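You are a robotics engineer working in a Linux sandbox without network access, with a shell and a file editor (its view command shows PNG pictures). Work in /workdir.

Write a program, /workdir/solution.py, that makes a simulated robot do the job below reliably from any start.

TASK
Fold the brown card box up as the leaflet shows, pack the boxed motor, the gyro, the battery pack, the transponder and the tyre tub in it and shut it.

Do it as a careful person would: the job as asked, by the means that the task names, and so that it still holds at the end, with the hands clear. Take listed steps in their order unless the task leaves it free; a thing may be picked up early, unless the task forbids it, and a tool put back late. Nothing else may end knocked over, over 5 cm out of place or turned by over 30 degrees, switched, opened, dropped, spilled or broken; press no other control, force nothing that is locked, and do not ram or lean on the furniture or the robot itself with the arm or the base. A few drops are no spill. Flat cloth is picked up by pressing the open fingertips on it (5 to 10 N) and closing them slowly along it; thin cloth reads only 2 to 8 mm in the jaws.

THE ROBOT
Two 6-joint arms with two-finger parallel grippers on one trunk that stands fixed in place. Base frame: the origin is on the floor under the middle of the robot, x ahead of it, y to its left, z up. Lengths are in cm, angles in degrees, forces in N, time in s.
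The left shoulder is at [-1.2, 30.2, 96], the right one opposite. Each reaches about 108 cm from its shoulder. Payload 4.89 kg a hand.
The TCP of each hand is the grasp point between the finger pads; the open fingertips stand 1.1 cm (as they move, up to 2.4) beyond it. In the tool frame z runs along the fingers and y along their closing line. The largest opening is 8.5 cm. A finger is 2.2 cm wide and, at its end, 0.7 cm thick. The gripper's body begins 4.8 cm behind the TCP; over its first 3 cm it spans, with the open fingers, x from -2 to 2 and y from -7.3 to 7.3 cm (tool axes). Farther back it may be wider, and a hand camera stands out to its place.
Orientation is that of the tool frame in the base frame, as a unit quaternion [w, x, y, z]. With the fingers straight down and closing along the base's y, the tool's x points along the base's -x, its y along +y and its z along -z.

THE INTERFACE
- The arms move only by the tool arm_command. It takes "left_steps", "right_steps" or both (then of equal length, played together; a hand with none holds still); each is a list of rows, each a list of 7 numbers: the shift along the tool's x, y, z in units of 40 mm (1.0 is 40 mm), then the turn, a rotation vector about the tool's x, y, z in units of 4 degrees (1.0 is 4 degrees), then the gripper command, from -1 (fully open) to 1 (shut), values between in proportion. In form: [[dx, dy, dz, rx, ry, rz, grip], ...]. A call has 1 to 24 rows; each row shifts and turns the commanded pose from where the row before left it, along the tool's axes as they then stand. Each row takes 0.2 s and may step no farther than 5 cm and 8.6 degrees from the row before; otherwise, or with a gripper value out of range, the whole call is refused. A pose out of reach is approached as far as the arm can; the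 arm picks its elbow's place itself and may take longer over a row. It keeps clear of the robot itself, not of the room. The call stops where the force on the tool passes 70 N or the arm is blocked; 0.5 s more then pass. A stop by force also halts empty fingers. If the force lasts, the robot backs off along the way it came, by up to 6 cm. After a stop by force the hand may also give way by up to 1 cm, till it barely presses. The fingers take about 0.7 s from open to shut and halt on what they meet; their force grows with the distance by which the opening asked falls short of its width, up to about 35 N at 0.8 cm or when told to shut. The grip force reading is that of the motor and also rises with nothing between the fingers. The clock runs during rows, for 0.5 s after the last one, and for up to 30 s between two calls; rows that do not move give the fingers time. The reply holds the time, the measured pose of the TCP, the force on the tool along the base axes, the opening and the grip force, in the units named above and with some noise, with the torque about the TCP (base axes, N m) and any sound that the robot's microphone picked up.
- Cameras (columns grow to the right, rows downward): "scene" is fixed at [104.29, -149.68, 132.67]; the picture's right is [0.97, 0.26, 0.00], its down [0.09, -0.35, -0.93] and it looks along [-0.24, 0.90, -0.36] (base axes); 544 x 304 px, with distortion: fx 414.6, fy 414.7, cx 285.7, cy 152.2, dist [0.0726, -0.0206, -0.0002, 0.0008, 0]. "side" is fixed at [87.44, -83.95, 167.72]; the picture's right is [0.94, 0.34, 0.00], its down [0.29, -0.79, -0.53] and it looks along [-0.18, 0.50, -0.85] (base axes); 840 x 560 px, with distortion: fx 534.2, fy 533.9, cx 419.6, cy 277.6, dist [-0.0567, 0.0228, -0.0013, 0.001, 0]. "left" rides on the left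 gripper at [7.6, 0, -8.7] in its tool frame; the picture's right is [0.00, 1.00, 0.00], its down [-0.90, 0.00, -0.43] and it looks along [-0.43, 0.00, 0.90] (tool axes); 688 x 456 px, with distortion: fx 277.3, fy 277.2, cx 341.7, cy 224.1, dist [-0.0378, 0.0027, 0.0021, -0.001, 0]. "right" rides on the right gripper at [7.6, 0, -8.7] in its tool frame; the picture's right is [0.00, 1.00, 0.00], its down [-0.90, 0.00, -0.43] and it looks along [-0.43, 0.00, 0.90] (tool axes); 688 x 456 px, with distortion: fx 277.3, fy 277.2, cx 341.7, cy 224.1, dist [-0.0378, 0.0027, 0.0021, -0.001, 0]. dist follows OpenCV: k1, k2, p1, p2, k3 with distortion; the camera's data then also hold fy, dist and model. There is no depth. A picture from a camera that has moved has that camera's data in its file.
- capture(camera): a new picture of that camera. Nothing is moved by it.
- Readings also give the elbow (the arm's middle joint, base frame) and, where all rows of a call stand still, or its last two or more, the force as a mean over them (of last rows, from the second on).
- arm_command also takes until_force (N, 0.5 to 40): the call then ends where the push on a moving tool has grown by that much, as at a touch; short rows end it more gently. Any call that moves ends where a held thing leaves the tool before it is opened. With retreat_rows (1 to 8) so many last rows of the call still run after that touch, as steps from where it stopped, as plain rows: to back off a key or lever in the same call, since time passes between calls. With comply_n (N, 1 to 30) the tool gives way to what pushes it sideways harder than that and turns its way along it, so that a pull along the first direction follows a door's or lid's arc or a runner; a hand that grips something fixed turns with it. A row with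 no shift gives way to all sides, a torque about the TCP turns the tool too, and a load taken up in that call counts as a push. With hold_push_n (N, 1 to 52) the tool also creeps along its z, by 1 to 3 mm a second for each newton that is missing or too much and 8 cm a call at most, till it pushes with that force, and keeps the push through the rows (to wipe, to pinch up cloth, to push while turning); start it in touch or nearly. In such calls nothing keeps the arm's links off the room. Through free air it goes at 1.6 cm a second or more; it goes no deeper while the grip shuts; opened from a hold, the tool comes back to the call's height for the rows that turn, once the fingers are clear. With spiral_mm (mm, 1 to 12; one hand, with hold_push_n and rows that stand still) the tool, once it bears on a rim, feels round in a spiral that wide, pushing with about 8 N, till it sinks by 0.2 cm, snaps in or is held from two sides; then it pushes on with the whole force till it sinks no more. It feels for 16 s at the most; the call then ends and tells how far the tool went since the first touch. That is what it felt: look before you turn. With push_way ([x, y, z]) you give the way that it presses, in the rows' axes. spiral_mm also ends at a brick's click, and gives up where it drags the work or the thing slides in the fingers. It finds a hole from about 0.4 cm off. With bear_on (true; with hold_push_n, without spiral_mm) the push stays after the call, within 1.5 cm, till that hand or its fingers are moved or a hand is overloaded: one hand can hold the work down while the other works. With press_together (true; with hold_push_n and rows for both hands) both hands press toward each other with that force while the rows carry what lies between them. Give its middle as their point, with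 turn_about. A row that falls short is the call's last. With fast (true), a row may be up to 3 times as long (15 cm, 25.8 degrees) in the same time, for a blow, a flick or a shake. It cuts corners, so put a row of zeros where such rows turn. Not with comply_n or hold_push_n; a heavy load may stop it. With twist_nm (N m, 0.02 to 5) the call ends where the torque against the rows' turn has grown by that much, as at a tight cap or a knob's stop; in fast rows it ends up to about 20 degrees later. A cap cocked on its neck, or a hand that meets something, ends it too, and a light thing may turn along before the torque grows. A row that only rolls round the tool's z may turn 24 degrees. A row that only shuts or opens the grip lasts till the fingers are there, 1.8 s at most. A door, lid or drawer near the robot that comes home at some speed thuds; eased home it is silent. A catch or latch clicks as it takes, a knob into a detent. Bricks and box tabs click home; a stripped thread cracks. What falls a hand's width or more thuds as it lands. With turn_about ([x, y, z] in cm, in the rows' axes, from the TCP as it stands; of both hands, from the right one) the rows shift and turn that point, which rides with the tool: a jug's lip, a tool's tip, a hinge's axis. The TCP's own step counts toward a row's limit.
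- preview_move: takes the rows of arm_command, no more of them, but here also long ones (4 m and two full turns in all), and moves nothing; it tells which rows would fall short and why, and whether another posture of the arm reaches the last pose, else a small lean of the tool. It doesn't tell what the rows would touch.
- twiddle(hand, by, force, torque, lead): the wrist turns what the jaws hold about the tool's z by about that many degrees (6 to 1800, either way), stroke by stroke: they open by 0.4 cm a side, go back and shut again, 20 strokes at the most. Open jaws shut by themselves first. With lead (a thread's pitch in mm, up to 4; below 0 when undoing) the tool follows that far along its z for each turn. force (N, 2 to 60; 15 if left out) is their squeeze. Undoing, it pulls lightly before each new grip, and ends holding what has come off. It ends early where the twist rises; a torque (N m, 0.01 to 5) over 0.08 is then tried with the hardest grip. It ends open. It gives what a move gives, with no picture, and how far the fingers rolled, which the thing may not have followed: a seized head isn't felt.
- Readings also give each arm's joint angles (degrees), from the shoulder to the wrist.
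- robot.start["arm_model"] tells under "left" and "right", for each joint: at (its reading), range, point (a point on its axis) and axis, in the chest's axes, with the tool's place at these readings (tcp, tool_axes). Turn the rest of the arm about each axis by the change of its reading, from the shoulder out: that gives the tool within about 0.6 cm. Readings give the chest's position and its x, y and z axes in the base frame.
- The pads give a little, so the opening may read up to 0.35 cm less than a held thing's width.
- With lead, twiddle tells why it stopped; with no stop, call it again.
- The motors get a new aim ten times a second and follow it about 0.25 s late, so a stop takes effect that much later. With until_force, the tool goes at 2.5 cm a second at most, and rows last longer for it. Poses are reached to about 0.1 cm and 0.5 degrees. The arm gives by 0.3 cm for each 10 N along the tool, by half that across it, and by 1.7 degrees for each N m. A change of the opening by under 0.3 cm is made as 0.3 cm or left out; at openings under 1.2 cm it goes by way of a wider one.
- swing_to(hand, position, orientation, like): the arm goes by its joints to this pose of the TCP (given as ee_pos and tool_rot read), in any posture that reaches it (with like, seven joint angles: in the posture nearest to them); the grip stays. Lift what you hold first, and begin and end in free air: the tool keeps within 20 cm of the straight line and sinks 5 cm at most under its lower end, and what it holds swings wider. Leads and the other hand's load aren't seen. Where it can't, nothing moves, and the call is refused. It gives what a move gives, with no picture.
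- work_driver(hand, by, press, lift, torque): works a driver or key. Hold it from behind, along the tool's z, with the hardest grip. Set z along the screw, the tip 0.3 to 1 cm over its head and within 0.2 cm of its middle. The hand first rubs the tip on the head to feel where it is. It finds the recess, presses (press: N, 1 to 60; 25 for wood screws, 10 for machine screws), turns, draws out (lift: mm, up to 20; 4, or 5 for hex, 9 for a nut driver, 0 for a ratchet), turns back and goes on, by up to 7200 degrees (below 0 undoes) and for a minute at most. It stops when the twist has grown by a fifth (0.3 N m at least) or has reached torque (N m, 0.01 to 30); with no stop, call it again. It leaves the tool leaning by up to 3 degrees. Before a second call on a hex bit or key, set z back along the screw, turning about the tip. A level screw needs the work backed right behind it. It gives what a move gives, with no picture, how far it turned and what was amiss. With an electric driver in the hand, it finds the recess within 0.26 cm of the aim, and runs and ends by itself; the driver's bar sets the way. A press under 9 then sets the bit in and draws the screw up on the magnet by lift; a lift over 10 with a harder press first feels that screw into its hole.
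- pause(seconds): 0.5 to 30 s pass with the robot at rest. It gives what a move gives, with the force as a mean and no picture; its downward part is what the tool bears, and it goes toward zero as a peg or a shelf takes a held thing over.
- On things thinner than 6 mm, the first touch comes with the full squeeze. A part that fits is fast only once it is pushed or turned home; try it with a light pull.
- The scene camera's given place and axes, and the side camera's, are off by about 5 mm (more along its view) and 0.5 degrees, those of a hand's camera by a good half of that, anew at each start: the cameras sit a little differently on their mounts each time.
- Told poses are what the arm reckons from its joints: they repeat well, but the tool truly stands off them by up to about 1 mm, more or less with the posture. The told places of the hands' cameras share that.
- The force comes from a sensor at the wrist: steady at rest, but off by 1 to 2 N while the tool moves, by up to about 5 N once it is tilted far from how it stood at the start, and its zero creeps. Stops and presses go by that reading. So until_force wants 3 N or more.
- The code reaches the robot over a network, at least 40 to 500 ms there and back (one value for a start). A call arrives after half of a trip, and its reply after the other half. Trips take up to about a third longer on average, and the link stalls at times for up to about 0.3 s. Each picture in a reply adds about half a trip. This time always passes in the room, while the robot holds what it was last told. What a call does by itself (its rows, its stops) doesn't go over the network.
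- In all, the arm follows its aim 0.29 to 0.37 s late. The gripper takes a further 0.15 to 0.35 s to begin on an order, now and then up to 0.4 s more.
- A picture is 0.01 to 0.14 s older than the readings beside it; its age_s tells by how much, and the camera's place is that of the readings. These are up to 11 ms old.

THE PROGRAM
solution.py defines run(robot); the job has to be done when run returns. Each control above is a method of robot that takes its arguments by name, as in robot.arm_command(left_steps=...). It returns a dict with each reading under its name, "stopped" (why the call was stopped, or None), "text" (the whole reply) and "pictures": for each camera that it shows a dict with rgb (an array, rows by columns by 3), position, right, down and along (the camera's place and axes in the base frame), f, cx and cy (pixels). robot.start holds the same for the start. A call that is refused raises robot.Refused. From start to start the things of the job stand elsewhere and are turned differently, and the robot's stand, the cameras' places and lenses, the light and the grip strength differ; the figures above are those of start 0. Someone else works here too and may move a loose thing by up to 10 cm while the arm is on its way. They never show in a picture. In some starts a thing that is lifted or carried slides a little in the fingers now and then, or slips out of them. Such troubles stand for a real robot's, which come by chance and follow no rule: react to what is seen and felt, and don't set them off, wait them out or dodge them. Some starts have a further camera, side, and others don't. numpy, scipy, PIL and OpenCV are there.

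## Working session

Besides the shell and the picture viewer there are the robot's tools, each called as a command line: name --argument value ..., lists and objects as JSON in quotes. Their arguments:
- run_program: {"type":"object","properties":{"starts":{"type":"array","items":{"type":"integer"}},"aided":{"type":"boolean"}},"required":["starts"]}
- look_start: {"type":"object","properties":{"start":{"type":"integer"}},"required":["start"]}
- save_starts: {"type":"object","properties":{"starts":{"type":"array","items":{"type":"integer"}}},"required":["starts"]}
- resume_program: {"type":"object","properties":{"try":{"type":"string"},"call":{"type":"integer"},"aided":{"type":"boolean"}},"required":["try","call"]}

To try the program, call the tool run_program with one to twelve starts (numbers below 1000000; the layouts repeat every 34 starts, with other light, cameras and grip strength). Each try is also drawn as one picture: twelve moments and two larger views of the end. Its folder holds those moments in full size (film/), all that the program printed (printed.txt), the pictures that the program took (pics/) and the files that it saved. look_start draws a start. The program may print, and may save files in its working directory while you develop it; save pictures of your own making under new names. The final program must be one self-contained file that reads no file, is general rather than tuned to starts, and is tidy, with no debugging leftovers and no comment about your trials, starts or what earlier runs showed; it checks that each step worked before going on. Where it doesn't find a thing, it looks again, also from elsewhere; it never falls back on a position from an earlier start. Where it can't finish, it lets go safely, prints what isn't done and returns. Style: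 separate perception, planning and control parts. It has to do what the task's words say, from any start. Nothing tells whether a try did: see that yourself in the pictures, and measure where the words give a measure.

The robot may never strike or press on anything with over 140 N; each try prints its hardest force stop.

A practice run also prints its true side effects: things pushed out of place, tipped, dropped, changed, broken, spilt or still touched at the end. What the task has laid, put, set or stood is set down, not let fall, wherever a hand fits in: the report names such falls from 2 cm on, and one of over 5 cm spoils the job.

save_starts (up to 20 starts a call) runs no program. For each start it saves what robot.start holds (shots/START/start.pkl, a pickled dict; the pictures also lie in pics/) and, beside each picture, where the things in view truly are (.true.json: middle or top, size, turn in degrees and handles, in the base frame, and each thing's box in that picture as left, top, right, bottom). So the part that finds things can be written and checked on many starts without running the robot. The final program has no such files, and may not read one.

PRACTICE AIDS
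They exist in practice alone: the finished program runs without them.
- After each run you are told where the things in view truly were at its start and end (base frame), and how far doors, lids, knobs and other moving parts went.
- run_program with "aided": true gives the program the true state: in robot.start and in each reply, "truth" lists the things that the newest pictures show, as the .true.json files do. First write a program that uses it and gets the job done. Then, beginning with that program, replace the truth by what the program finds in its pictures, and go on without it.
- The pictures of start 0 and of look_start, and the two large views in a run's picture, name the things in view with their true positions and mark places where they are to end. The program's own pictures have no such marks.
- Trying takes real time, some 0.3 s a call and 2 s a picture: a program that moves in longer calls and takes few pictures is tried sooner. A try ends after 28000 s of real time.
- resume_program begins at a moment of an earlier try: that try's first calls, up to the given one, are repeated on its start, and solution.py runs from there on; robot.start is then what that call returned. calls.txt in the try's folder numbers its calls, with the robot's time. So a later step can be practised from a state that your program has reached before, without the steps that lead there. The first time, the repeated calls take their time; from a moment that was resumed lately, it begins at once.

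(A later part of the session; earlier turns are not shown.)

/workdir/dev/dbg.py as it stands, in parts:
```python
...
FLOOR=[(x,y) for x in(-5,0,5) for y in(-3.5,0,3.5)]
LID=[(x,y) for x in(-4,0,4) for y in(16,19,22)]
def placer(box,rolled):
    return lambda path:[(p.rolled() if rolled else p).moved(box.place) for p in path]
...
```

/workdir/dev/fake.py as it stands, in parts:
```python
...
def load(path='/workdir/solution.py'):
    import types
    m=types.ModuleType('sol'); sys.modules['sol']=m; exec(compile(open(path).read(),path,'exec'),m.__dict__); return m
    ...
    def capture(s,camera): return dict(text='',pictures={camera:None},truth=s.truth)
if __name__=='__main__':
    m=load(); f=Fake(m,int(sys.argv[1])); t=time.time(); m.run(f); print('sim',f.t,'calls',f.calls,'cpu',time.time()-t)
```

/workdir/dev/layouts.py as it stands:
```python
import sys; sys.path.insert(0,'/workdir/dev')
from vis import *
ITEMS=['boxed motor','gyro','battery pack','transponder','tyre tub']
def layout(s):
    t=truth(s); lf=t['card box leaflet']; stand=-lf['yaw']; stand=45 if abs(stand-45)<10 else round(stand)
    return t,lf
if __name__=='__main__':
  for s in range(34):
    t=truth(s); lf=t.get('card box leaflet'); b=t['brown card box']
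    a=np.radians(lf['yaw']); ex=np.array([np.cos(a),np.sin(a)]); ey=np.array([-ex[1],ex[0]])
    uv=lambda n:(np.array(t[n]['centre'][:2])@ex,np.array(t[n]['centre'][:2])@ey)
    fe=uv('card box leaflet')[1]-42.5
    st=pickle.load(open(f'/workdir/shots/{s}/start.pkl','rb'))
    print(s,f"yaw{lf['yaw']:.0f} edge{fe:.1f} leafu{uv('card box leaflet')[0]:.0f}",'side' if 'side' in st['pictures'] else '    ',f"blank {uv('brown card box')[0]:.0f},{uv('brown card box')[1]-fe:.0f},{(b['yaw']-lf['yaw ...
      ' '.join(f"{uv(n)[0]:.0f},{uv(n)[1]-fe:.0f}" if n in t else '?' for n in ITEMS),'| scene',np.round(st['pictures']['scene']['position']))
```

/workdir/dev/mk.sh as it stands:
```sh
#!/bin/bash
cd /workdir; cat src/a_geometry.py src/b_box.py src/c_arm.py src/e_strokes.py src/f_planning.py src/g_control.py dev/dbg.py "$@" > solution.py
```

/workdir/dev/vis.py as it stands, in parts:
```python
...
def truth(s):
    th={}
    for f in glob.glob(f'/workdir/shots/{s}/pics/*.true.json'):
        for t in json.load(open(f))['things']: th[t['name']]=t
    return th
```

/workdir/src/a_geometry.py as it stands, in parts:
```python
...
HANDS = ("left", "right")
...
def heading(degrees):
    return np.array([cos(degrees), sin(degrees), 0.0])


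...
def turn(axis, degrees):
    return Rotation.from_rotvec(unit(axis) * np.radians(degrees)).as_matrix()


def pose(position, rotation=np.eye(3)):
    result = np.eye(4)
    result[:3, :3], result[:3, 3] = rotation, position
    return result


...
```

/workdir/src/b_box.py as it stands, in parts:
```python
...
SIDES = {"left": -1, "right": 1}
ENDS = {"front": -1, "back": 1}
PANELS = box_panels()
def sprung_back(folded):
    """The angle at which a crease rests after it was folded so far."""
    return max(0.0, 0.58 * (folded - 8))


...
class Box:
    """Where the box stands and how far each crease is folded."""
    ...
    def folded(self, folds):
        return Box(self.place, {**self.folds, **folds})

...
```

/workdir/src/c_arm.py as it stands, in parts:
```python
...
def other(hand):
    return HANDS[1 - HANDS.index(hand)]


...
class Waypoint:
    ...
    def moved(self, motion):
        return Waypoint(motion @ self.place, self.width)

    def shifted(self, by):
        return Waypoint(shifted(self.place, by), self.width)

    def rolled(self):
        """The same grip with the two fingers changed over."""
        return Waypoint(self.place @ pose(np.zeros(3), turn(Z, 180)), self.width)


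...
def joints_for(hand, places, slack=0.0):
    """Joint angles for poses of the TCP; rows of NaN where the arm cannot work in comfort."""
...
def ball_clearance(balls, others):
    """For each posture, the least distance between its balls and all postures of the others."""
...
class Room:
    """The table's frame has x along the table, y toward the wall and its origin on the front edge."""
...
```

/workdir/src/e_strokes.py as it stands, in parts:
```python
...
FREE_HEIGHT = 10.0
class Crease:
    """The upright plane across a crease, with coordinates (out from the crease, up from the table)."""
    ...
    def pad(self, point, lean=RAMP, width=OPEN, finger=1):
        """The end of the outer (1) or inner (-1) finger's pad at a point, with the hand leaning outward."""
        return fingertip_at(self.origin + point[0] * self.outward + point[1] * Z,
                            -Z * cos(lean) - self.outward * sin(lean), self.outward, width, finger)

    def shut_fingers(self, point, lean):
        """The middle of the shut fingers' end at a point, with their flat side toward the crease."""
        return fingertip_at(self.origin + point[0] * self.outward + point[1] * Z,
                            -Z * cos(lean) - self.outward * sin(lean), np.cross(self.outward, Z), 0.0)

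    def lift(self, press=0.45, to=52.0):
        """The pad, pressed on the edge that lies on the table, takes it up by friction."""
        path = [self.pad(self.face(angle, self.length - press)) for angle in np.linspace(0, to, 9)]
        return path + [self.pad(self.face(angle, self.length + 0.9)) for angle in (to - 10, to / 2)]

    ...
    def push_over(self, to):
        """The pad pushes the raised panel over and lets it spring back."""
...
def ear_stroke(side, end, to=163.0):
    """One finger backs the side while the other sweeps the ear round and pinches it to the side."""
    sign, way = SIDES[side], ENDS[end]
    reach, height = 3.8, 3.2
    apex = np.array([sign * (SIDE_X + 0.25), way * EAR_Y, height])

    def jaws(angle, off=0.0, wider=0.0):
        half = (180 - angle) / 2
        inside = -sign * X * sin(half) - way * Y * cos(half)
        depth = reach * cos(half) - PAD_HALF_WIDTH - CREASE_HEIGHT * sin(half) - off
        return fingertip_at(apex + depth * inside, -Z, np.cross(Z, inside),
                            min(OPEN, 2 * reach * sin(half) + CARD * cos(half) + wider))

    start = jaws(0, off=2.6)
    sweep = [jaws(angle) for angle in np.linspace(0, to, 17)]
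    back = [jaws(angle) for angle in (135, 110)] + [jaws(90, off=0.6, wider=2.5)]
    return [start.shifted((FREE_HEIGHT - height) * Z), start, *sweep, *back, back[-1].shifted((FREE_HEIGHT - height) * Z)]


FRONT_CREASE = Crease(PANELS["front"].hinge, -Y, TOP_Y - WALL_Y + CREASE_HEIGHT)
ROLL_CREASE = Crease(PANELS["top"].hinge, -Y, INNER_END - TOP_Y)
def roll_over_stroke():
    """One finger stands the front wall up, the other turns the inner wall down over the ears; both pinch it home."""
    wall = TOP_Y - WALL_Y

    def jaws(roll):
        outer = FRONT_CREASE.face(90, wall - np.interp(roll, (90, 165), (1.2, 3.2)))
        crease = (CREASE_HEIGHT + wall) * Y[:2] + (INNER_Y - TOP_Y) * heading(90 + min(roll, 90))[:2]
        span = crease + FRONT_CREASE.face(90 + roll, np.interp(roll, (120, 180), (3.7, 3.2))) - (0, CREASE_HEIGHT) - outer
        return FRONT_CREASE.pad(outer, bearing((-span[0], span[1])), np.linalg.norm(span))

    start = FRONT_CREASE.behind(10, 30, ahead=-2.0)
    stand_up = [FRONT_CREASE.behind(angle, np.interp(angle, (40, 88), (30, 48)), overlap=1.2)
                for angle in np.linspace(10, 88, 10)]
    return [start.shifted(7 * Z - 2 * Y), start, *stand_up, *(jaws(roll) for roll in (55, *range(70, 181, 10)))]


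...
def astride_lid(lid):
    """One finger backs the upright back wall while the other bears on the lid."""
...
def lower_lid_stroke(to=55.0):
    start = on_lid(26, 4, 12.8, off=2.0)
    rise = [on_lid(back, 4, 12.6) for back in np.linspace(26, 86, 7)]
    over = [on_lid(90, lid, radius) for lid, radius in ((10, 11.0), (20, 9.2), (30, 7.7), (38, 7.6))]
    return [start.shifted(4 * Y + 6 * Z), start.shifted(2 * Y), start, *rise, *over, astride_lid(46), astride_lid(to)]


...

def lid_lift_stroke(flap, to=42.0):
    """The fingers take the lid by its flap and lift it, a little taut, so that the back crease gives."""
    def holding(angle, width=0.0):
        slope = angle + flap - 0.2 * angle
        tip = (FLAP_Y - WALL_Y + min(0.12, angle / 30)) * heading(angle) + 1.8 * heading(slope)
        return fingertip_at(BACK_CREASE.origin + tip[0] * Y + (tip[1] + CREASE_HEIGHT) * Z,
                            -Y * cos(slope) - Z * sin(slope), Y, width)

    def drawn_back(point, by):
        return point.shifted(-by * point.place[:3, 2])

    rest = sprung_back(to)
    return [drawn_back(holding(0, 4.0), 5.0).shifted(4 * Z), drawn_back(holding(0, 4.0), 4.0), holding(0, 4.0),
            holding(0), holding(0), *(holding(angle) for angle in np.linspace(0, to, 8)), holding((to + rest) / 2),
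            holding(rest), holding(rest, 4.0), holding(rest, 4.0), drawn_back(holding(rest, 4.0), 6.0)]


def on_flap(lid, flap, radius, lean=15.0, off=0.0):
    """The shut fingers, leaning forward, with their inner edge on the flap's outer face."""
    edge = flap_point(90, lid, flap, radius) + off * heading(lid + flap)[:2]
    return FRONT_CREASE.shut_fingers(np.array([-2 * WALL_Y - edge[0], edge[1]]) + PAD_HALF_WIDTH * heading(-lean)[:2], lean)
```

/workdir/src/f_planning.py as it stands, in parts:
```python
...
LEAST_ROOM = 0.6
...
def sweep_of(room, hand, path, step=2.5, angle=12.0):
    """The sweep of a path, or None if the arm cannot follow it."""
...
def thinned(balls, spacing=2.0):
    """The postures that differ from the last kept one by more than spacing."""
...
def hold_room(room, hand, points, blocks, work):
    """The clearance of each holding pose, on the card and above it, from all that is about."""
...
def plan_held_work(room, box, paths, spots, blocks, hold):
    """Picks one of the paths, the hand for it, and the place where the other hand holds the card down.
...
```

View /workdir/tmp/a.png

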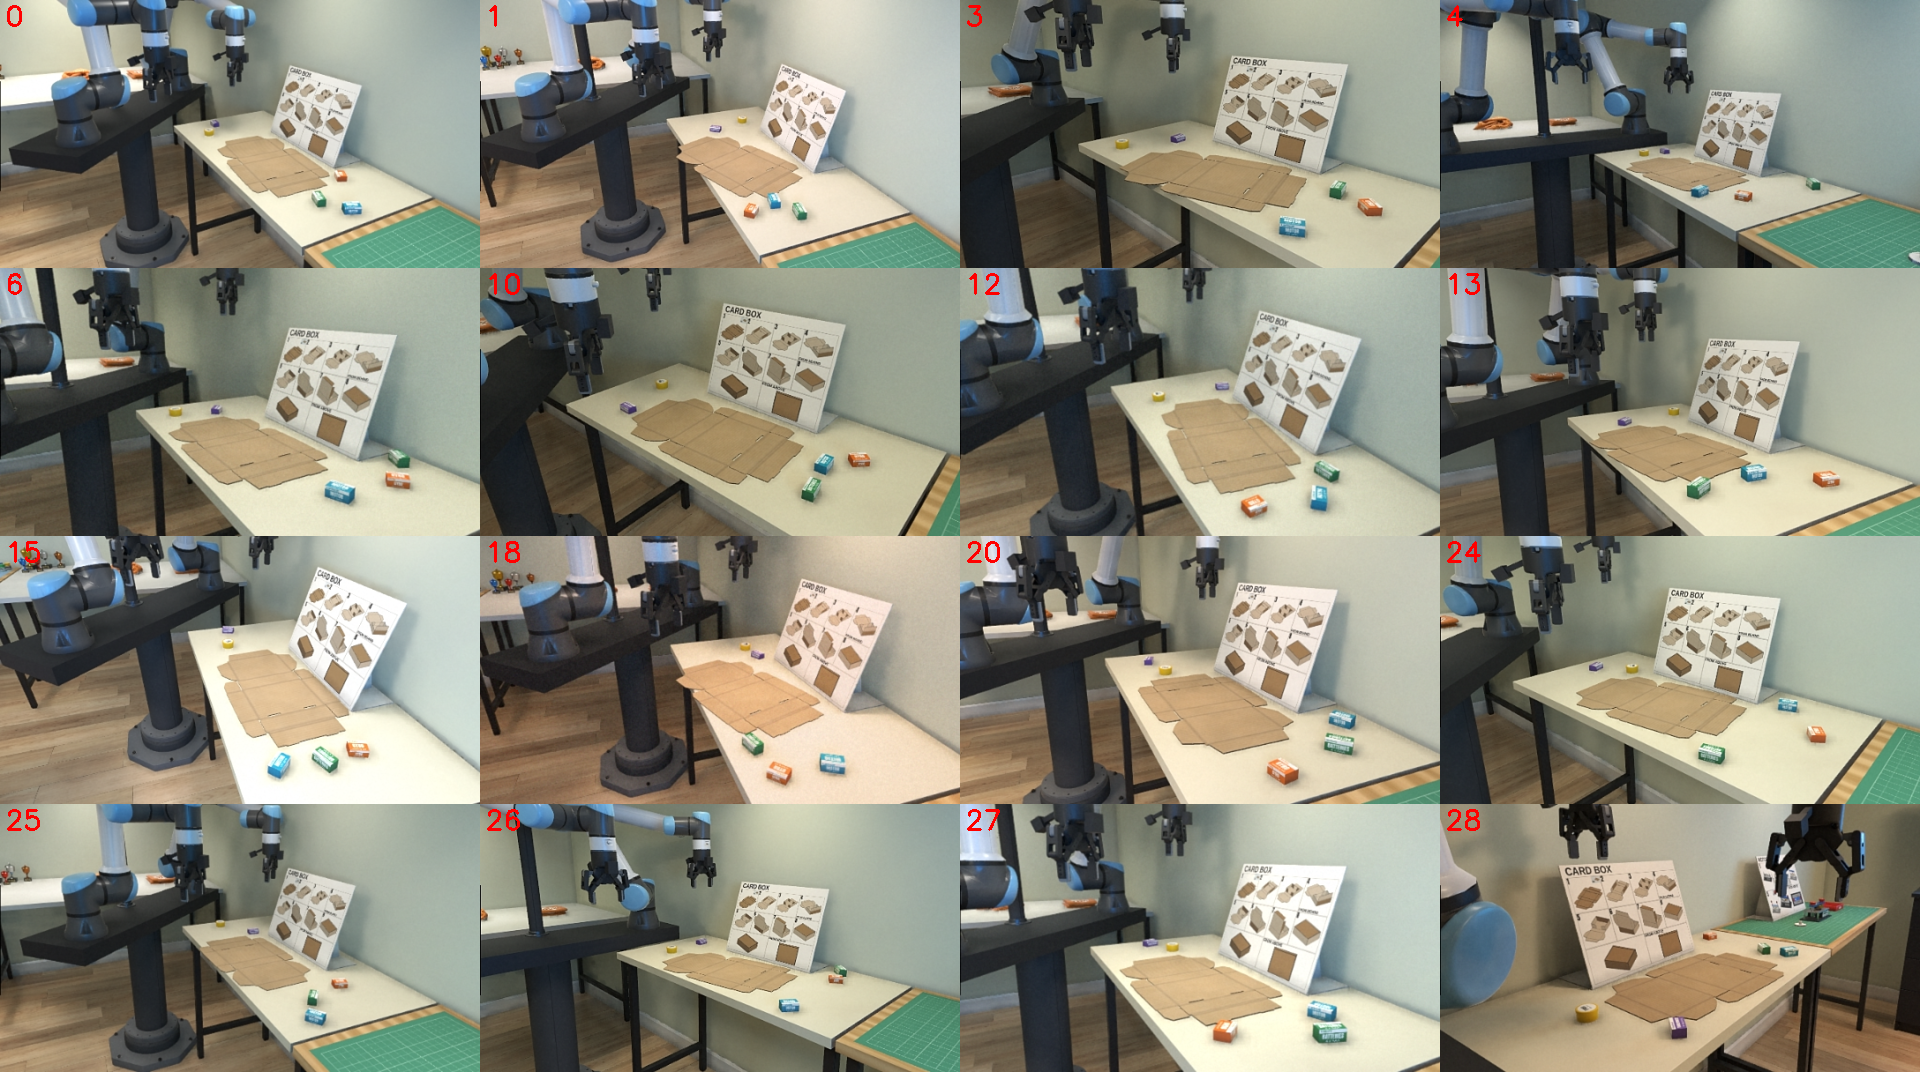

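```bash
cd /workdir; for r in 029 030 031 036; do echo "== $r"; awk '/^def resume_hold/{f=1} f' runs/${r}_start0/solution.py | grep -v '^def spy' | awk '/^def (front|run|roll|lidw|wing|raise|fold|deep|part)/{g=1} g' | head -32; done; grep -A14 'def raise_lid_stroke' runs/036_start0/solution.py; echo; cat runs/030_start0/printed.txt | head -40; cat runs/031_start0/printed.txt | head -30
```

```text
== 029
def run(robot):
    arms=Arms(robot); room=room45(); hands=Hands(arms,room); note(arms)
    box=true_box(arms)
    for s in SIDES:
        p=PANELS[s]
        edge_fold(hands,box,Crease(p.hinge,p.outward,5.15),s,166,FLOOR,watch=(s+' side',s+' front ear',s+' back ear'))
        box=true_box(arms,{**box.folds,s:89})
    for e in ENDS:
        for s in SIDES:
            ear_fold(hands,box,s,e); box=box.folded({f'{s} {e} ear':88})
    box=true_box(arms,box.folds)
== 030
def run(robot):
    arms=Arms(robot); room=room45(); hands=Hands(arms,room); note(arms); resume_hold(hands,'right')
    box=true_box(arms,{'left':80,'right':80,**{f'{s} {e} ear':88 for s in SIDES for e in ENDS}})
    edge_fold(hands,box,ROLL_CREASE,'top',156,FLOOR,press=6,states=[{'top':a} for a in(0,90,150)],watch=FW)
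    box=box.folded({'top':80})
    edge_fold(hands,box,FRONT_CREASE,'front',0,FLOOR,press=10,states=[{'front':50}],watch=FW,wide=3)
    box=box.folded({'front':24})
    path=roll_over_stroke()
    hand,_,rolled=hands.prepare(box,[path],FLOOR,blocks_of(box,[{'front':90,'top':a,'inner':b} for a,b in((80,4),(90,50))]),box.blocks())
    path=placer(box,rolled)(path); print(len(path))
    staged(arms,box,hand,path,(10,12,13,16,18,20,22,24,25),FW,step=.6,angle=3)
    arms.grip(hand,4); sn(arms,box,*FW)
== 031
def run(robot):
    arms=Arms(robot); room=room45(); hands=Hands(arms,room); note(arms); resume_hold(hands,'left')
    box=Box(pose([63.3,-24.0,74],turn(Z,42.0)),{}); hand='right'
    def J(w,z,off=0.): return FRONT_CREASE.pad((.15+off,z),0,w)
    path=[J(4.6,2.3,.2),J(4.6,.75,.2),J(3.6,.75),J(2.8,.75),J(2.2,.8),J(1.6,.9),J(1.0,.9),Waypoint(J(1.0,.9).place,0.)]
    rolled=gap(path[0].moved(box.place).place,arms.place(hand))[1]>90
    path=placer(box,rolled)(path)
    staged(arms,box,hand,path,(2,4,5,6,7,8),FW,step=.4,angle=3)
    arms.grip(hand,3); sn(arms,box,*FW)
== 036
def run(robot):
    spy(robot)
    arms=Arms(robot); room=room45(); hands=Hands(arms,room); note(arms); resume_hold(hands,'left')
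    arms.follow('right',[arms.aim['right'].shifted(10*Z)],step=2)
    box=true_box(arms,BUILT)
    for n,L,s,to,z0 in(('left wing',4.4,21,178,.12),('right wing',4.4,21,178,-.04),('flap',4.3,0,110,-.04)):
        p=PANELS[n]
        edge_fold(hands,box,Crease(p.hinge*((1,0,1) if s else 1),p.outward,L,s),n,to,LID,watch=LW,z0=z0)
        box=true_box(arms,{**box.folds,n:sprung_back(min(to,170))})
    spots=[(x,y) for x in(-3,0,3) for y in(-3,0,2)]
    path=lid_lift_stroke(58)
    hand,_,rolled=hands.prepare(box,[path],spots,blocks_of(box,[{'back':b} for b in(0,45)]),box.blocks())
    staged(arms,box,hand,placer(box,rolled)(path),(13,18),LW,step=1.2,angle=4)
    box=box.folded({'back':21}); path=raise_lid_stroke()
    hand,_,rolled=hands.prepare(box,[path],spots,blocks_of(box,[{'back':b,'lid':l} for b,l in((45,0),(90,0),(90,30))]),box.blocks())
    staged(arms,box,hand,placer(box,rolled)(path),(17,),LW,step=1.2,angle=4)
    hands.let_go()
    box=true_box(arms,{**box.folds,'back':43,'lid':10})
    closing(hands,box)
def raise_lid_stroke(to=30.0, lean=35.0):
    """The shut fingers wedge under the lid's edge, stand the back wall up and bend the lid forward."""
    def under(angle, ahead=0.0):
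        edge = BACK_CREASE.face(angle, BACK_CREASE.length)
        return BACK_CREASE.shut_fingers(edge + (ahead, 0) + PAD_HALF_WIDTH * heading(-lean)[:2]
                                        - 2.0 * heading(90 - lean)[:2], lean)

    up = [under(angle) for angle in (14, 25, 35, 45, 55)] + [on_lid(back, 0, 11.5) for back in (66, 78, 90)]
    over = [on_lid(90, lid, 11.5) for lid in np.linspace(0, to, 4)[1:]]
    back = [on_lid(back, lid, 11.0, lean=tilt) for back, lid, tilt in ((75, 22, 35), (60, 14, 40), (45, 8, 48))]
    return [under(14, 2.5).shifted(8 * Z + 3 * Y), under(14, 2.5), *up, *over, *back, on_lid(42, 6, 15.5, 48, off=2.0)]


def flap_point(back, lid, flap, radius):
    """The point of the flap's outer face at this radius from its crease, in the plane of the back crease."""

  box [ 63.3 -23.9  74. ] 41.9 {'left front ear': 88, 'right back ear': 91, 'right front ear': 89, 'left side': 80, 'right side': 79, 'left back ear': 89}
top hold left tip[0.01 3.5  0.31] err[0.   0.04 1.57] F[-0.1  7.9 28.8] w0.0
edge True fz3.6 right tip[  0.06 -13.81   0.56] err[ 0.07 -0.31  0.1 ] F[ 0.2 -4.7  1.6] w8.51
edge off -0.26
lift right tip[  0.08 -11.75   4.82] err[ 0.08 -0.4   0.22] F[-0.6 -7.   3.5] w8.58
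     >> [0, 14, 0, None, 79, 88, 89] shift [0.  0.  0.1] 0.1 0
20 right tip[ 0.06 -6.6   2.41] err[ 0.06 -0.2   0.16] F[-0.3 -2.7  2.3] w4.06
     >> [3, 146, 9, None, 79, 94, 93] shift [0.  0.  0.1] 0.1 0
     >> [1, 78, 2, 80, 79, None, 89] shift [0.  0.  0.1] 0.1 0
front hold left tip[-0.01  3.48  0.57] err[-0.01  0.01  1.6 ] F[ 0.   7.5 27.9] w0.0
edge True fz2.2 right tip[ 0.07 -8.38  0.52] err[ 0.06 -0.37  0.11] F[-0.7 -8.4  2.9] w8.51
edge off -0.06
lift right tip[ 0.03 -6.44  4.44] err[ 0.02 -0.27  0.19] F[ 1.1 -6.4  3.1] w8.58
     >> [22, 78, 1, 80, None, 88, 89] shift [0.  0.  0.1] 0.1 0
25
10 right tip[ 0.01 -5.84  6.7 ] err[ 0.01 -0.14 -0.04] F[-1.1 -3.5 -2. ] w8.51
     >> [68, 78, 1, 80, None, 88, 89] shift [0.  0.  0.1] 0.1 0
12 right tip[ 0.03 -5.1   7.37] err[ 0.03 -0.24  0.03] F[ 0.  -4.5 -0.5] w8.51
     >> [84, 70, 1, 80, None, 97, 99] shift [0.  0.  0.1] 0.1 0
13 right tip[ 0.03 -5.91  6.06] err[ 0.03 -0.18  0.07] F[-0.6 -2.7  1.9] w5.41
     >> [86, 64, 1, 81, None, 97, 99] shift [0.  0.  0.1] 0.1 0
16 right tip[ 0.04 -5.39  4.77] err[ 0.03 -0.12  0.02] F[-0.7 -0.9  1.7] w4.86
     >> [90, 86, 4, None, 88, 104, 108] shift [0.  0.  0.1] 0.1 0
18 right tip[ 0.07 -5.36  4.31] err[ 0.06 -0.02  0.46] F[-3.6  4.1 13.3] w4.54
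     >> [89, 89, 12, None, 92, 103, 106] shift [0.  0.  0.1] 0.1 0
20 right tip[ 0.06 -5.75  3.01] err[ 0.06 -0.06 -0.  ] F[ 2.2 -3.5 -1.1] w3.71
     >> [89, 96, 32, None, 90, 91, 91] shift [-0.07 -0.07  0.1 ] 0.1 0
22 right tip[ 0.03 -6.24  2.69] err[ 0.02 -0.04  0.29] F[ 1.1 -0.1  6.3] w2.82
     >> [90, 98, 46, None, 90, 91, 91] shift [-0.07 -0.07  0.1 ] 0.1 0
24 right tip[ 0.   -6.58  2.54] err[-0.    0.18  0.48] F[-1.1  5.7 10.1] w1.98
     >> [90, 98, 59, None, 90, 90, 90] shift [-0.07 -0.07  0.1 ] 0.1 0
25 right tip[ 0.03 -6.72  2.56] err[0.02 0.3  0.5 ] F[-0.5  8.5 12.7] w1.89
     >> [89, 96, 64, None, 90, 90, 90] shift [-0.07 -0.07  0.1 ] 0.1 0
     >> [88, 96, 44, None, 90, 90, 90] shift [-0.07 -0.07  0.1 ] 0.1 0
2 right tip[-0.03 -5.82  0.38] err[-0.02 -0.33 -0.37] F[-0.4  0.3  3.5] w4.61
     >> [88, 96, 44, None, 90, 90, 90] shift [-0.   0.   0.1] 0.0 0
4 right tip[-0.   -6.16  0.51] err[-0.   -0.02 -0.25] F[ 0.3  0.  -5.2] w2.88
     >> [89, 97, 60, None, 90, 90, 90] shift [ 0.07 -0.07  0.1 ] 0.0 0
5 right tip[ 0.03 -6.34  0.82] err[0.04 0.09 0.  ] F[-0.4  4.5 -0.8] w2.56
     >> [89, 96, 64, None, 90, 90, 90] shift [ 0.07 -0.07  0.1 ] 0.0 0
6 right tip[ 0.01 -6.56  0.86] err[ 0.01  0.16 -0.06] F[-0.4  7.9  1.3] w2.24
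     >> [89, 87, 77, None, 89, 90, 90] shift [ 0.07 -0.07  0.1 ] 0.0 0
7 right tip[ 0.02 -7.02  0.93] err[0.03 0.01 0.03] F[0.3 3.2 0.5] w1.31
     >> [90, 70, 105, None, 88, 90, 90] shift [ 0.01 -0.14  0.1 ] 0.0 0
8 right tip[ 0.   -7.23  0.94] err[ 0.01 -0.19  0.04] F[ 0.7 -1.9  0.7] w0.93
     >> [90, 72, 108, None, 88, 90, 90] shift [ 0.01 -0.14  0.1 ] 0.0 0
     >> [90, 82, 97, None, 89, 90, 90] shift [ 0.01 -0.14  0.1 ] 0.0 0
```

```bash
cd /workdir; sed -n 1,40p runs/036_start0/printed.txt | cut -c1-150; python - <<'E'
import sys; sys.path.insert(0,'/workdir/dev')
from vis import *
from layouts import ITEMS
for s in range(34):
    t=truth(s); b=t['brown card box']
    print(s,b['centre'][:2],b['yaw'],' '.join(f"{np.hypot(t[n]['centre'][0]-6,t[n]['centre'][1]+42):.0f}" if n in t else '?' for n in ITEMS[:3]),[t[n]['centre'][:2] for n in ITEMS[3:] if n in t])
E
```

```text
  box [ 63.4 -24.1  74. ] 42.0 {'right back ear': 91, 'left back ear': 88, 'wall top': 82, 'inner wall': 97, 'front wall': 90, 'right side': 89, 'left
left wing hold left tip[ 4.   18.99  0.77] err[ 0.03 -0.02  1.25] F[-3.4 10.  30. ] w0.0
edge True fz0.1 right tip[-8.99 20.99  0.51] err[-0.27 -0.01 -0.06] F[-8.3  0.7  1.6] w8.58
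edge off -0.32
lift right tip[-7.41 20.98  3.67] err[-0.22 -0.01  0.09] F[-8.6  1.2  4.8] w8.58
     >> [0, 0, 0, 21, 0] shift [0.14 0.01 0.2 ] 0.0 0
23 right tip[-3.86 20.98  0.92] err[ 0.05 -0.02  0.3 ] F[-1.4  1.4  7.9] w4.0
     >> [0, 0, 0, 172, 0] shift [0.14 0.01 0.2 ] 0.0 0
     >> [0, 0, 0, 92, 0] shift [0.14 0.01 0.2 ] 0.0 0
  box [ 63.5 -24.   74. ] 41.8 {'left lid wing': 92, 'right back ear': 91, 'left back ear': 88, 'right side': 89, 'left side': 89}
right wing hold right tip[ 0.02 16.    1.14] err[ 0.03 -0.02  0.94] F[-4.8  4.1 28.5] w0.0
edge True fz1.6 left tip[ 9.17 20.98  0.41] err[ 0.33 -0.02  0.  ] F[10.5  0.5  0.6] w8.58
edge off -0.13
lift left tip[ 7.63 20.95  3.67] err[ 0.25 -0.05  0.09] F[8.4 1.1 2.8] w8.58
     >> [0, 0, 0, 92, 22] shift [-0.07 -0.07  0.2 ] 0.2 0
23 left tip[ 4.06 20.95  0.83] err[-0.05 -0.05  0.21] F[0.9 3.1 5.5] w4.06
     >> [0, 0, 0, 92, 172] shift [-0.07 -0.07  0.2 ] 0.2 0
     >> [0, 0, 0, 92, 92] shift [-0.07 -0.07  0.2 ] 0.2 0
  box [ 63.5 -24.1  74. ] 41.7 {'left back ear': 88, 'right lid wing': 92, 'right back ear': 91, 'left lid wing': 92, 'left side': 89, 'right side': 8
flap hold right tip[ 0.09 16.05  1.14] err[ 0.04 -0.05  0.94] F[-4.5  3.1 28.7] w0.0
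edge True fz0.4 left tip[ 0.02 26.31  0.42] err[0.02 0.28 0.01] F[0.3 9.2 1.7] w8.58
edge off 0.02
lift left tip[ 0.02 24.83  3.48] err[ 0.02  0.27 -0.02] F[0.8 9.1 3.7] w8.58
     >> [0, 0, 19, 92, 92] shift [ 0.15 -0.13  0.2 ] 0.3 0
14 left tip[-0.01 22.84  3.25] err[-0.    0.1   0.02] F[0.2 2.8 2.3] w5.6
     >> [0, 0, 103, 92, 92] shift [ 0.15 -0.13  0.2 ] 0.3 0
     >> [0, 0, 56, 92, 92] shift [ 0.15 -0.13  0.2 ] 0.3 0
  box [ 63.7 -24.1  74. ] 41.8 {'left back ear': 88, 'right back ear': 91, 'lid flap': 56, 'left lid wing': 92, 'right lid wing': 92, 'left side': 89,
13 left tip[ 0.04 21.32 14.62] err[ 0.03 -0.17 -0.04] F[ 1.6 -3.  -4.2] w0.29
     >> [36, 9, 47, None, None] shift [-0.  -0.   0.1] 0.2 0
18 left tip[ 0.03 27.4  14.08] err[ 0.02 -0.1   0.03] F[ 0.8  0.6 -0.5] w4.0
     >> [12, 0, 52, None, None] shift [ 0.07 -0.07  0.1 ] 0.2 0
17 left tip[-0.03 23.96 13.03] err[-0.04 -0.03  0.11] F[ 0.6  2.6 -1.3] w0.0
     >> [38, 8, 52, None, None] shift [ 0.07 -0.07  0.1 ] 0.2 0
  box [ 63.8 -24.1  74. ] 41.7 {'lid flap': 52, 'wall top': 83, 'inner wall': 96, 'lid': 8, 'front wall': 90, 'left back ear': 89, 'left side': 89, 'r
hold right tip[ 0.03 -7.79  5.3 ] err[ 0.04 -0.2   1.31] F[-4.   0.6 29.9] w0.0
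7 left tip[0.05 2.6  9.68] err[0.05 0.03 0.04] F[-0.1  3.3  1. ] w0.0
     >> [90, 48, 52, 92, 92] shift [ 0.07 -0.07  0.4 ] 0.3 2
     >> [90, 46, 52, 92, 92] shift [ 0.1  -0.49  0.1 ] 0.3 0
2 left tip[0.08 1.64 8.36] err[ 0.09 -0.02  0.05] F[1.  2.7 2.6] w0.0
0 [80.3, -33.7] 41.0 102 97 92 [[43.2, 2.0], [45.0, -9.5]]
1 [83.9, -27.0] 66.0 94 89 102 [[59.6, -0.4], [66.6, 14.2]]
2 [78.7, -29.7] 49.0 89 94 98 [[44.0, -4.9], [45.0, -13.8]]
3 [82.6, -25.2] 65.0 88 106 102 [[65.3, 7.6], [47.6, 0.2]]
4 [75.1, 33.1] 99.0 109 123 142 [[36.6, 42.4], [35.2, 32.6]]
5 [75.0, -32.4] 66.0 87 102 91 [[43.3, -5.6], [57.9, -6.1]]
6 [74.4, -29.4] 47.0 91 102 104 [[53.2, 1.5], [40.9, -5.0]]
7 [80.2, -30.5] 41.0 96 88 102 [[61.8, 4.0], [52.2, -7.6]]
8 [76.4, -31.8] 47.0 87 94 100 [[59.4, 11.5], [42.7, -14.9]]
9 [83.7, -26.2] 67.0 103 89 99 [[58.6, 18.9], [55.8, -3.3]]
10 [75.3, -29.3] 49.0 91 100 86 [[45.5, -9.7], [54.4, 7.3]]
11 [72.3, 32.9] 104.0 115 135 126 [[34.1, 39.9], [34.9, 23.9]]
12 [78.4, -31.0] 37.0 96 85 97 [[64.5, 7.9], [47.0, -9.0]]
13 [76.0, -33.3] 54.0 91 106 82 [[50.0, -8.1], [62.4, 9.8]]
14 [77.4, -32.9] 35.0 85 91 95 [[48.2, -12.8], [45.4, -4.2]]
15 [79.6, -30.3] 47.0 84 97 92 [[40.3, 4.0], [47.7, -8.1]]
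16 [82.7, -24.1] 36.0 95 99 90 [[47.9, 0.0], [63.1, 6.5]]
17 [75.2, -32.9] 33.0 94 88 96 [[49.2, -0.2], [45.7, -11.0]]
18 [74.6, -30.8] 62.0 95 88 78 [[63.0, -0.2], [55.2, 5.7]]
19 [75.8, -30.0] 61.0 97 91 90 [[55.4, -4.1], [46.4, -11.8]]
20 [74.8, -27.6] -135.0 106 98 105 [[44.2, -3.4], [55.9, -12.4]]
21 [78.7, -31.0] 39.0 104 95 92 [[49.8, -7.0], [65.8, 8.7]]
22 [73.9, -28.6] 45.0 103 87 92 [[44.8, 0.9], [68.0, 5.6]]
23 [80.0, -28.9] 55.0 90 83 100 [[64.7, 18.0], [62.2, 2.6]]
24 [76.5, -27.8] 54.0 102 103 78 [[49.7, 7.2], [62.9, 3.4]]
25 [64.8, -24.8] -133.0 95 96 91 [[59.4, -0.8], [41.3, 3.4]]
26 [73.4, 38.1] 99.0 119 136 140 [[32.6, 55.5], [35.3, 36.9]]
27 [76.0, -31.5] 47.0 97 82 99 [[43.9, 4.4], [54.1, 0.7]]
28 [76.0, 32.9] 85.0 119 140 122 [[45.1, 21.5], [39.0, 39.7]]
29 [76.5, -31.1] 48.0 96 95 105 [[62.2, 0.2], [46.1, -10.0]]
30 [78.6, -33.9] 34.0 87 101 91 [[38.2, -2.9], [52.9, -12.6]]
31 [75.5, -28.7] 36.0 83 105 97 [[65.0, 13.4], [45.1, 4.4]]
32 [79.0, -34.7] 32.0 85 97 105 [[54.9, 4.8], [58.4, -0.5]]
33 [76.3, -32.4] 66.0 85 100 106 [[66.3, 5.6], [47.7, -7.3]]
```

```bash
cd /workdir; python - <<'E'
p='src/e_strokes.py'; s=open(p).read()
s=s.replace("""    start = jaws(0, off=2.6)
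""","""    start = jaws(0, off=3.4)
""")
s=s.replace("""    return [start.shifted(7 * Z - 2 * Y), start, *stand_up, *(jaws(roll) for roll in (55, *range(70, 181, 10)))]
""","""    deep = [FRONT_CREASE.pad(point, lean, width) for point, lean, width in (
        ((0.35, 2.6), 8, 4.4), ((0.35, 2.3), 0, 4.6), ((0.35, 0.85), 0, 4.6), ((0.15, 0.85), 0, 2.8),
        ((0.15, 0.9), 0, 1.6), ((0.15, 0.9), 0, 1.0))]
    return [start.shifted(7 * Z - 2 * Y), start, *stand_up, *(jaws(roll) for roll in (55, *range(70, 151, 10))), *deep]
""")
s=s.replace("def lid_lift_stroke(flap, to=42.0):","def lid_lift_stroke(flap, to=72.0):")
open(p,'w').write(s)
E
cat > dev/feas.py <<'E'
import sys,time; sys.path.insert(0,'/workdir/dev')
from fake import *
m=load(); globals().update(m.__dict__)
def edge_path(cr,to,push=None):
    push=push or cr.push_over(to)
    return [cr.pad((cr.length+1,FREE_HEIGHT)),cr.pad((cr.length+.8,.7)),*cr.lift(),*push,push[-1].shifted(6*Z)]
def steps():
    f={}
    for s in SIDES:
        p=PANELS[s]; yield s,[edge_path(Crease(p.hinge,p.outward,5.15,y),166) for y in(0,)],FLOOR,[{**f,s:a} for a in(0,90,155)]; f[s]=78
    for e in ENDS:
        for s in SIDES:
            n=f'{s} {e} ear'; yield n,[ear_stroke(s,e)],FLOOR,[{**f,s:88,n:a} for a in(0,90,130,163)]; f[n]=88
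    yield 'top',[edge_path(ROLL_CREASE,156)],FLOOR,[{**f,'top':a} for a in(0,90,150)]; f['top']=80
    yield 'front',[edge_path(FRONT_CREASE,50)],FLOOR,[{**f,'front':50}]
    yield 'roll',[roll_over_stroke()],FLOOR,[{**f,'front':90,'top':a,'inner':b} for a,b in((80,4),(90,50))]
    f.update(front=90,top=90,inner=90,left=90,right=90)
    for n,L,s,to in(('left wing',4.4,21,178),('right wing',4.4,21,178),('flap',4.3,0,110)):
        p=PANELS[n]; yield n,[edge_path(Crease(p.hinge*((1,0,1) if s else 1),p.outward,L,s),to)],LID,[{**f,n:a} for a in(0,90,to)]; f[n]=sprung_back(to)
    yield 'lid',[lid_lift_stroke(56)],[(x,y) for x in(-3,0,3) for y in(-3,0,2)],[{**f,'back':b} for b in(0,45,72)]
def closing(room,box):
    best=(-9,'')
    for A in HANDS:
      for ra in(0,1):
        w=sweep_of(room,A,placer(box,ra)(lower_lid_stroke()+[astride_lid(l) for l in(67,80,94)]))
        if not w or w.room<LEAST_ROOM: continue
        wb=thinned(w.balls)
        for L in(15,25,35):
          for rb in(0,1):
            p=FRONT_CREASE.shut_fingers((.1,5.5),L)
            t=sweep_of(room,other(A),placer(box,rb)([p.shifted(9*Z),p,p.shifted(Z-5*Y),on_flap(66,42,3.3,L,off=.7),on_flap(66,103,2.8,L),on_flap(77,100,2.1,L)]))
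            if t: best=max(best,(min(w.room,t.room,ball_clearance(t.balls,wb).min(),3)-abs(L-25)/100,A[0].upper()+str(L)))
    return best
def room_of(stand,d):
    T=pose(heading(90-stand)*(14.5+d)+74*Z,turn(Z,-stand)); return Room(T,T@pose([70,35.7,0]))
def check(stand,d,u,v,yaw,quick=True):
    room=room_of(stand,d)
    box=Box(room.table@pose([u,v,0],turn(Z,90+yaw)),{}); out=[]
    S=list(steps())
    for n,paths,spots,states in S:
        placed=[[p.moved(box.place) for p in path] for path in paths]; placed+=[[p.rolled() for p in path] for path in placed]
        ws=[w for w in(sweep_of(room,h,p) for h in HANDS for p in placed) if w and w.room>LEAST_ROOM]
        out.append(f"{max(w.room for w in ws):4.1f}" if ws else ' XX ')
    if ' XX ' not in out and not quick:
      out=[]
      for n,paths,spots,states in S:
        placed=[[p.moved(box.place) for p in path] for path in paths]; placed+=[[p.rolled() for p in path] for path in placed]
        blocks=sum((box.folded(f).blocks(without=('floor','lid','back')) for f in states),[])
        try:
            w,p=plan_held_work(room,box,placed,spots,blocks,None)
            out.append(f"{w.hand[0].upper()}{min(w.room,hold_room(room,other(w.hand),[p],blocks,w)[0],9.9):.1f}")
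        except Trouble: out.append(' -- ')
      out.append('%.1f%s'%closing(room,box))
    return out
if __name__=='__main__' or 1:
    t=time.time(); import sys
    for a in eval(sys.argv[1]):
        o=check(*a)
        if ' XX ' not in o or len(sys.argv)>2: print(*a[:5],' '.join(o),flush=True)
    print(time.time()-t)
E
sed -i 's/^if __name__.*/if len(sys.argv)>1:/' dev/feas.py
dev/mk.sh dev/e7.py; python dev/feas.py "[(45,0,58,12,0,False),(45,10,58,12,0,False),(45,0,58,12,180,False),(45,0,48,12,180,False),(0,0,52,12,0,False),(0,5,52,12,0,False),(0,0,42,12,180,False)]" all
```

```text
45 0 58 12 0 R2.8 R2.7 R2.9 R3.4 R2.9 L2.9 R2.6 R2.2 R2.0 R2.7 L2.3 L2.1 L2.8 -9.0
45 10 58 12 0 R3.0 R2.7 R2.9 R3.4 R2.9 L2.9 R2.6 R2.2 R2.0 L2.9 L2.3 L1.8 L2.7 -9.0
45 0 58 12 180 L3.5 R2.5 L2.9 R2.9 R2.0 R2.9 L2.6 L2.2 L2.0 R2.9 R2.5 R2.1 R2.8 -9.0
45 0 48 12 180 L3.2 L2.7 L2.9 R2.9 L2.7 R2.9 L2.6 L2.2 L2.0 R3.1 R2.5 R2.1 R2.8 1.3R35
0 0 52 12 0  8.5  5.3 10.0  5.0 10.0  7.8  8.5  8.5  5.8  6.3  6.3  XX   XX 
0 5 52 12 0  8.5  5.3 10.0  6.5 10.0  8.8  8.5  8.5  5.8  6.3  6.3  XX   XX 
0 0 42 12 180  8.1  8.5  7.3  7.3  7.4 10.0  XX   4.0  0.9  4.3  8.5  8.5  4.5
38.30472445487976
```

```bash
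cd /workdir; python - <<'E'
p='dev/feas.py'; s=open(p).read()
a=s.index('def closing'); b=s.index('def room_of')
s=s[:a]+'''def closing(room,box):
    best=(-9,'')
    for A in HANDS:
      for ra in(0,1):
        P=placer(box,ra)
        ws=[sweep_of(room,A,P(q)) for q in(lower_lid_stroke(),[astride_lid(l) for l in(55,67)],[astride_lid(l) for l in(67,79)],[astride_lid(l) for l in(79,94)])]
        if not all(ws): continue
        for L in(15,25,35):
          for rb in(0,1):
            p=FRONT_CREASE.shut_fingers((.1,5.5),L); b=on_flap(77,100,2.1,L)
            ts=[sweep_of(room,other(A),placer(box,rb)(q)) for q in([p.shifted(9*Z),p],[p,p.shifted(Z-5*Y),on_flap(66,42,3.3,L,off=.7)],[on_flap(66,42,3.3,L,off=.7),on_flap(66,103,2.8,L),b],[b.shifted(-2*Y),b.shifted(-5*Y+3*Z)])]
            if all(ts): best=max(best,(min(*[min(w.room,t.room,ball_clearance(t.balls,w.balls).min()) for w,t in zip(ws,ts)],3)-abs(L-25)/100,A[0].upper()+str(L)))
    return best
'''+s[b:]
open(p,'w').write(s)
E
python dev/feas.py "[(45,0,58,12,0,False),(45,10,58,12,0,False),(45,0,58,12,180,False)]" all &
python dev/feas.py "[(0,0,u,v,y) for u in(40,46,52,58,64) for v in(8,12,16) for y in(-20,0,20,160,180,200)]"; wait
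```

```text
0 0 46 8 180  8.5  8.5 10.0 10.0  9.9 10.0  2.4  8.0  4.3  7.1  8.5  8.5  4.5
0 0 46 8 200  8.5  8.5  7.1 10.0  9.8 10.0  3.7  8.5  5.4  2.7  8.5  8.5  4.5
45 0 58 12 0 R2.8 R2.7 R2.9 R3.4 R2.9 L2.9 R2.6 R2.2 R2.0 R2.7 L2.3 L2.1 L2.8 -9.0
0 0 46 12 180  5.9  8.5 10.0 10.0  7.0 10.0  2.4  8.0  4.3  4.2  8.5  8.5  4.5
0 0 52 8 200  8.5  8.5 10.0 10.0  8.7 10.0  8.5  8.5  5.8  2.3  8.5  8.5  4.5
45 10 58 12 0 R3.0 R2.7 R2.9 R3.4 R2.9 L2.9 R2.6 R2.2 R2.0 L2.9 L2.3 L1.8 L2.7 -9.0
0 0 58 8 20  8.5  8.5 10.0  6.2 10.0 10.0  8.5  8.5  5.8  8.5  8.5  4.1  1.2
0 0 58 12 20  8.5  6.3 10.0  3.9 10.0 10.0  8.5  8.5  5.8  8.5  8.5  4.1  1.2
0 0 64 8 -20  8.5  6.9 10.0  9.1 10.0  5.9  8.5  8.5  5.8  8.5  4.4  8.5  4.5
0 0 64 8 0  8.5  6.3 10.0  6.7 10.0  8.0  8.5  8.5  5.8  8.5  8.5  8.0  4.2
0 0 64 8 20  8.5  7.0 10.0  5.8 10.0 10.0  8.5  8.5  5.8  8.5  8.5  8.5  4.5
45 0 58 12 180 L3.5 R2.5 L2.9 R2.9 R2.0 R2.9 L2.6 L2.2 L2.0 R2.9 R2.5 R2.1 R2.8 -9.0
27.37112784385681
29.872421979904175
```

```bash
cd /workdir; cat > tmp/t2.py <<'E'
import sys; sys.argv=sys.argv[:1]; exec(open('/workdir/dev/feas.py').read())
room=room_of(45,0)
for u in (58,62):
  box=Box(room.table@pose([u,12,0],turn(Z,90)),{})
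  for A in HANDS:
    for ra in(0,1):
        P=placer(box,ra)
        ws=[sweep_of(room,A,P(q)) for q in(lower_lid_stroke(),[astride_lid(l) for l in(55,67)],[astride_lid(l) for l in(67,79)],[astride_lid(l) for l in(79,94)])]
        print(u,A,ra,[w and round(w.room,1) for w in ws])
        L=25; p=FRONT_CREASE.shut_fingers((.1,5.5),L); b=on_flap(77,100,2.1,L)
        ts=[sweep_of(room,A,P(q)) for q in([p.shifted(9*Z),p],[p,p.shifted(Z-5*Y),on_flap(66,42,3.3,L,off=.7)],[on_flap(66,42,3.3,L,off=.7),on_flap(66,103,2.8,L),b],[b.shifted(-2*Y),b.shifted(-5*Y+3*Z)])]
        print('      B',[w and round(w.room,1) for w in ts])
  print(joints_for('left',[p.place for p in placer(box,0)(lower_lid_stroke())]).round(0))
E
python tmp/t2.py
```

```text
58 left 0 [None, np.float64(10.0), np.float64(10.0), np.float64(10.0)]
      B [None, None, None, None]
58 left 1 [None, np.float64(10.0), np.float64(10.0), np.float64(10.0)]
      B [None, None, None, None]
58 right 0 [np.float64(8.4), np.float64(10.0), np.float64(10.0), np.float64(10.0)]
      B [np.float64(10.0), np.float64(10.0), np.float64(10.0), np.float64(10.0)]
58 right 1 [None, np.float64(10.0), np.float64(10.0), np.float64(10.0)]
      B [np.float64(10.0), np.float64(10.0), np.float64(10.0), np.float64(10.0)]
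[[ nan  nan  nan  nan  nan  nan]
 [ 35.  41. 140. 231.  83.  84.]
 [ 36.  41. 137. 228.  83.  84.]
 [ 36.  38. 135. 223.  83.  84.]
 [ 36.  35. 134. 219.  83.  84.]
 [ 37.  33. 131. 214.  84.  85.]
 [ 37.  32. 127. 210.  84.  85.]
 [ 38.  33. 123. 206.  84.  85.]
 [ 38.  34. 118. 202.  85.  86.]
 [ 39.  36. 113. 198.  85.  86.]
 [ 39.  39. 109. 198.  85.  86.]
 [ 39.  43. 106. 199.  85.  86.]
 [ 39.  46. 104. 200.  85.  86.]
 [ 39.  48. 102. 200.  86.  86.]
 [ 39.  49. 101. 199.  86.  86.]
 [ 40.  47.  98. 186.  86.  86.]]
62 left 0 [np.float64(3.1), np.float64(10.0), np.float64(10.0), np.float64(10.0)]
      B [None, None, None, None]
62 left 1 [np.float64(3.1), np.float64(10.0), np.float64(10.0), np.float64(10.0)]
      B [None, None, None, None]
62 right 0 [np.float64(10.0), np.float64(10.0), np.float64(10.0), np.float64(10.0)]
      B [np.float64(10.0), np.float64(10.0), np.float64(10.0), np.float64(10.0)]
62 right 1 [None, np.float64(10.0), np.float64(10.0), np.float64(10.0)]
      B [np.float64(10.0), np.float64(10.0), np.float64(10.0), np.float64(10.0)]
[[ 36.  30. 138. 217.  83.  84.]
 [ 36.  42. 133. 225.  83.  84.]
 [ 37.  42. 130. 222.  84.  85.]
 [ 37.  40. 129. 218.  84.  85.]
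 [ 37.  37. 127. 214.  84.  85.]
 [ 38.  35. 125. 210.  84.  85.]
 [ 38.  35. 121. 206.  85.  85.]
 [ 38.  36. 116. 202.  85.  86.]
 [ 39.  37. 111. 198.  85.  86.]
 [ 39.  39. 106. 194.  85.  86.]
 [ 39.  43. 101. 194.  86.  86.]
 [ 39.  46.  99. 195.  86.  86.]
 [ 39.  49.  97. 196.  86.  86.]
 [ 40.  51.  95. 195.  86.  86.]
 [ 40.  52.  93. 194.  86.  87.]
 [ 40.  50.  90. 181.  87.  86.]]
```

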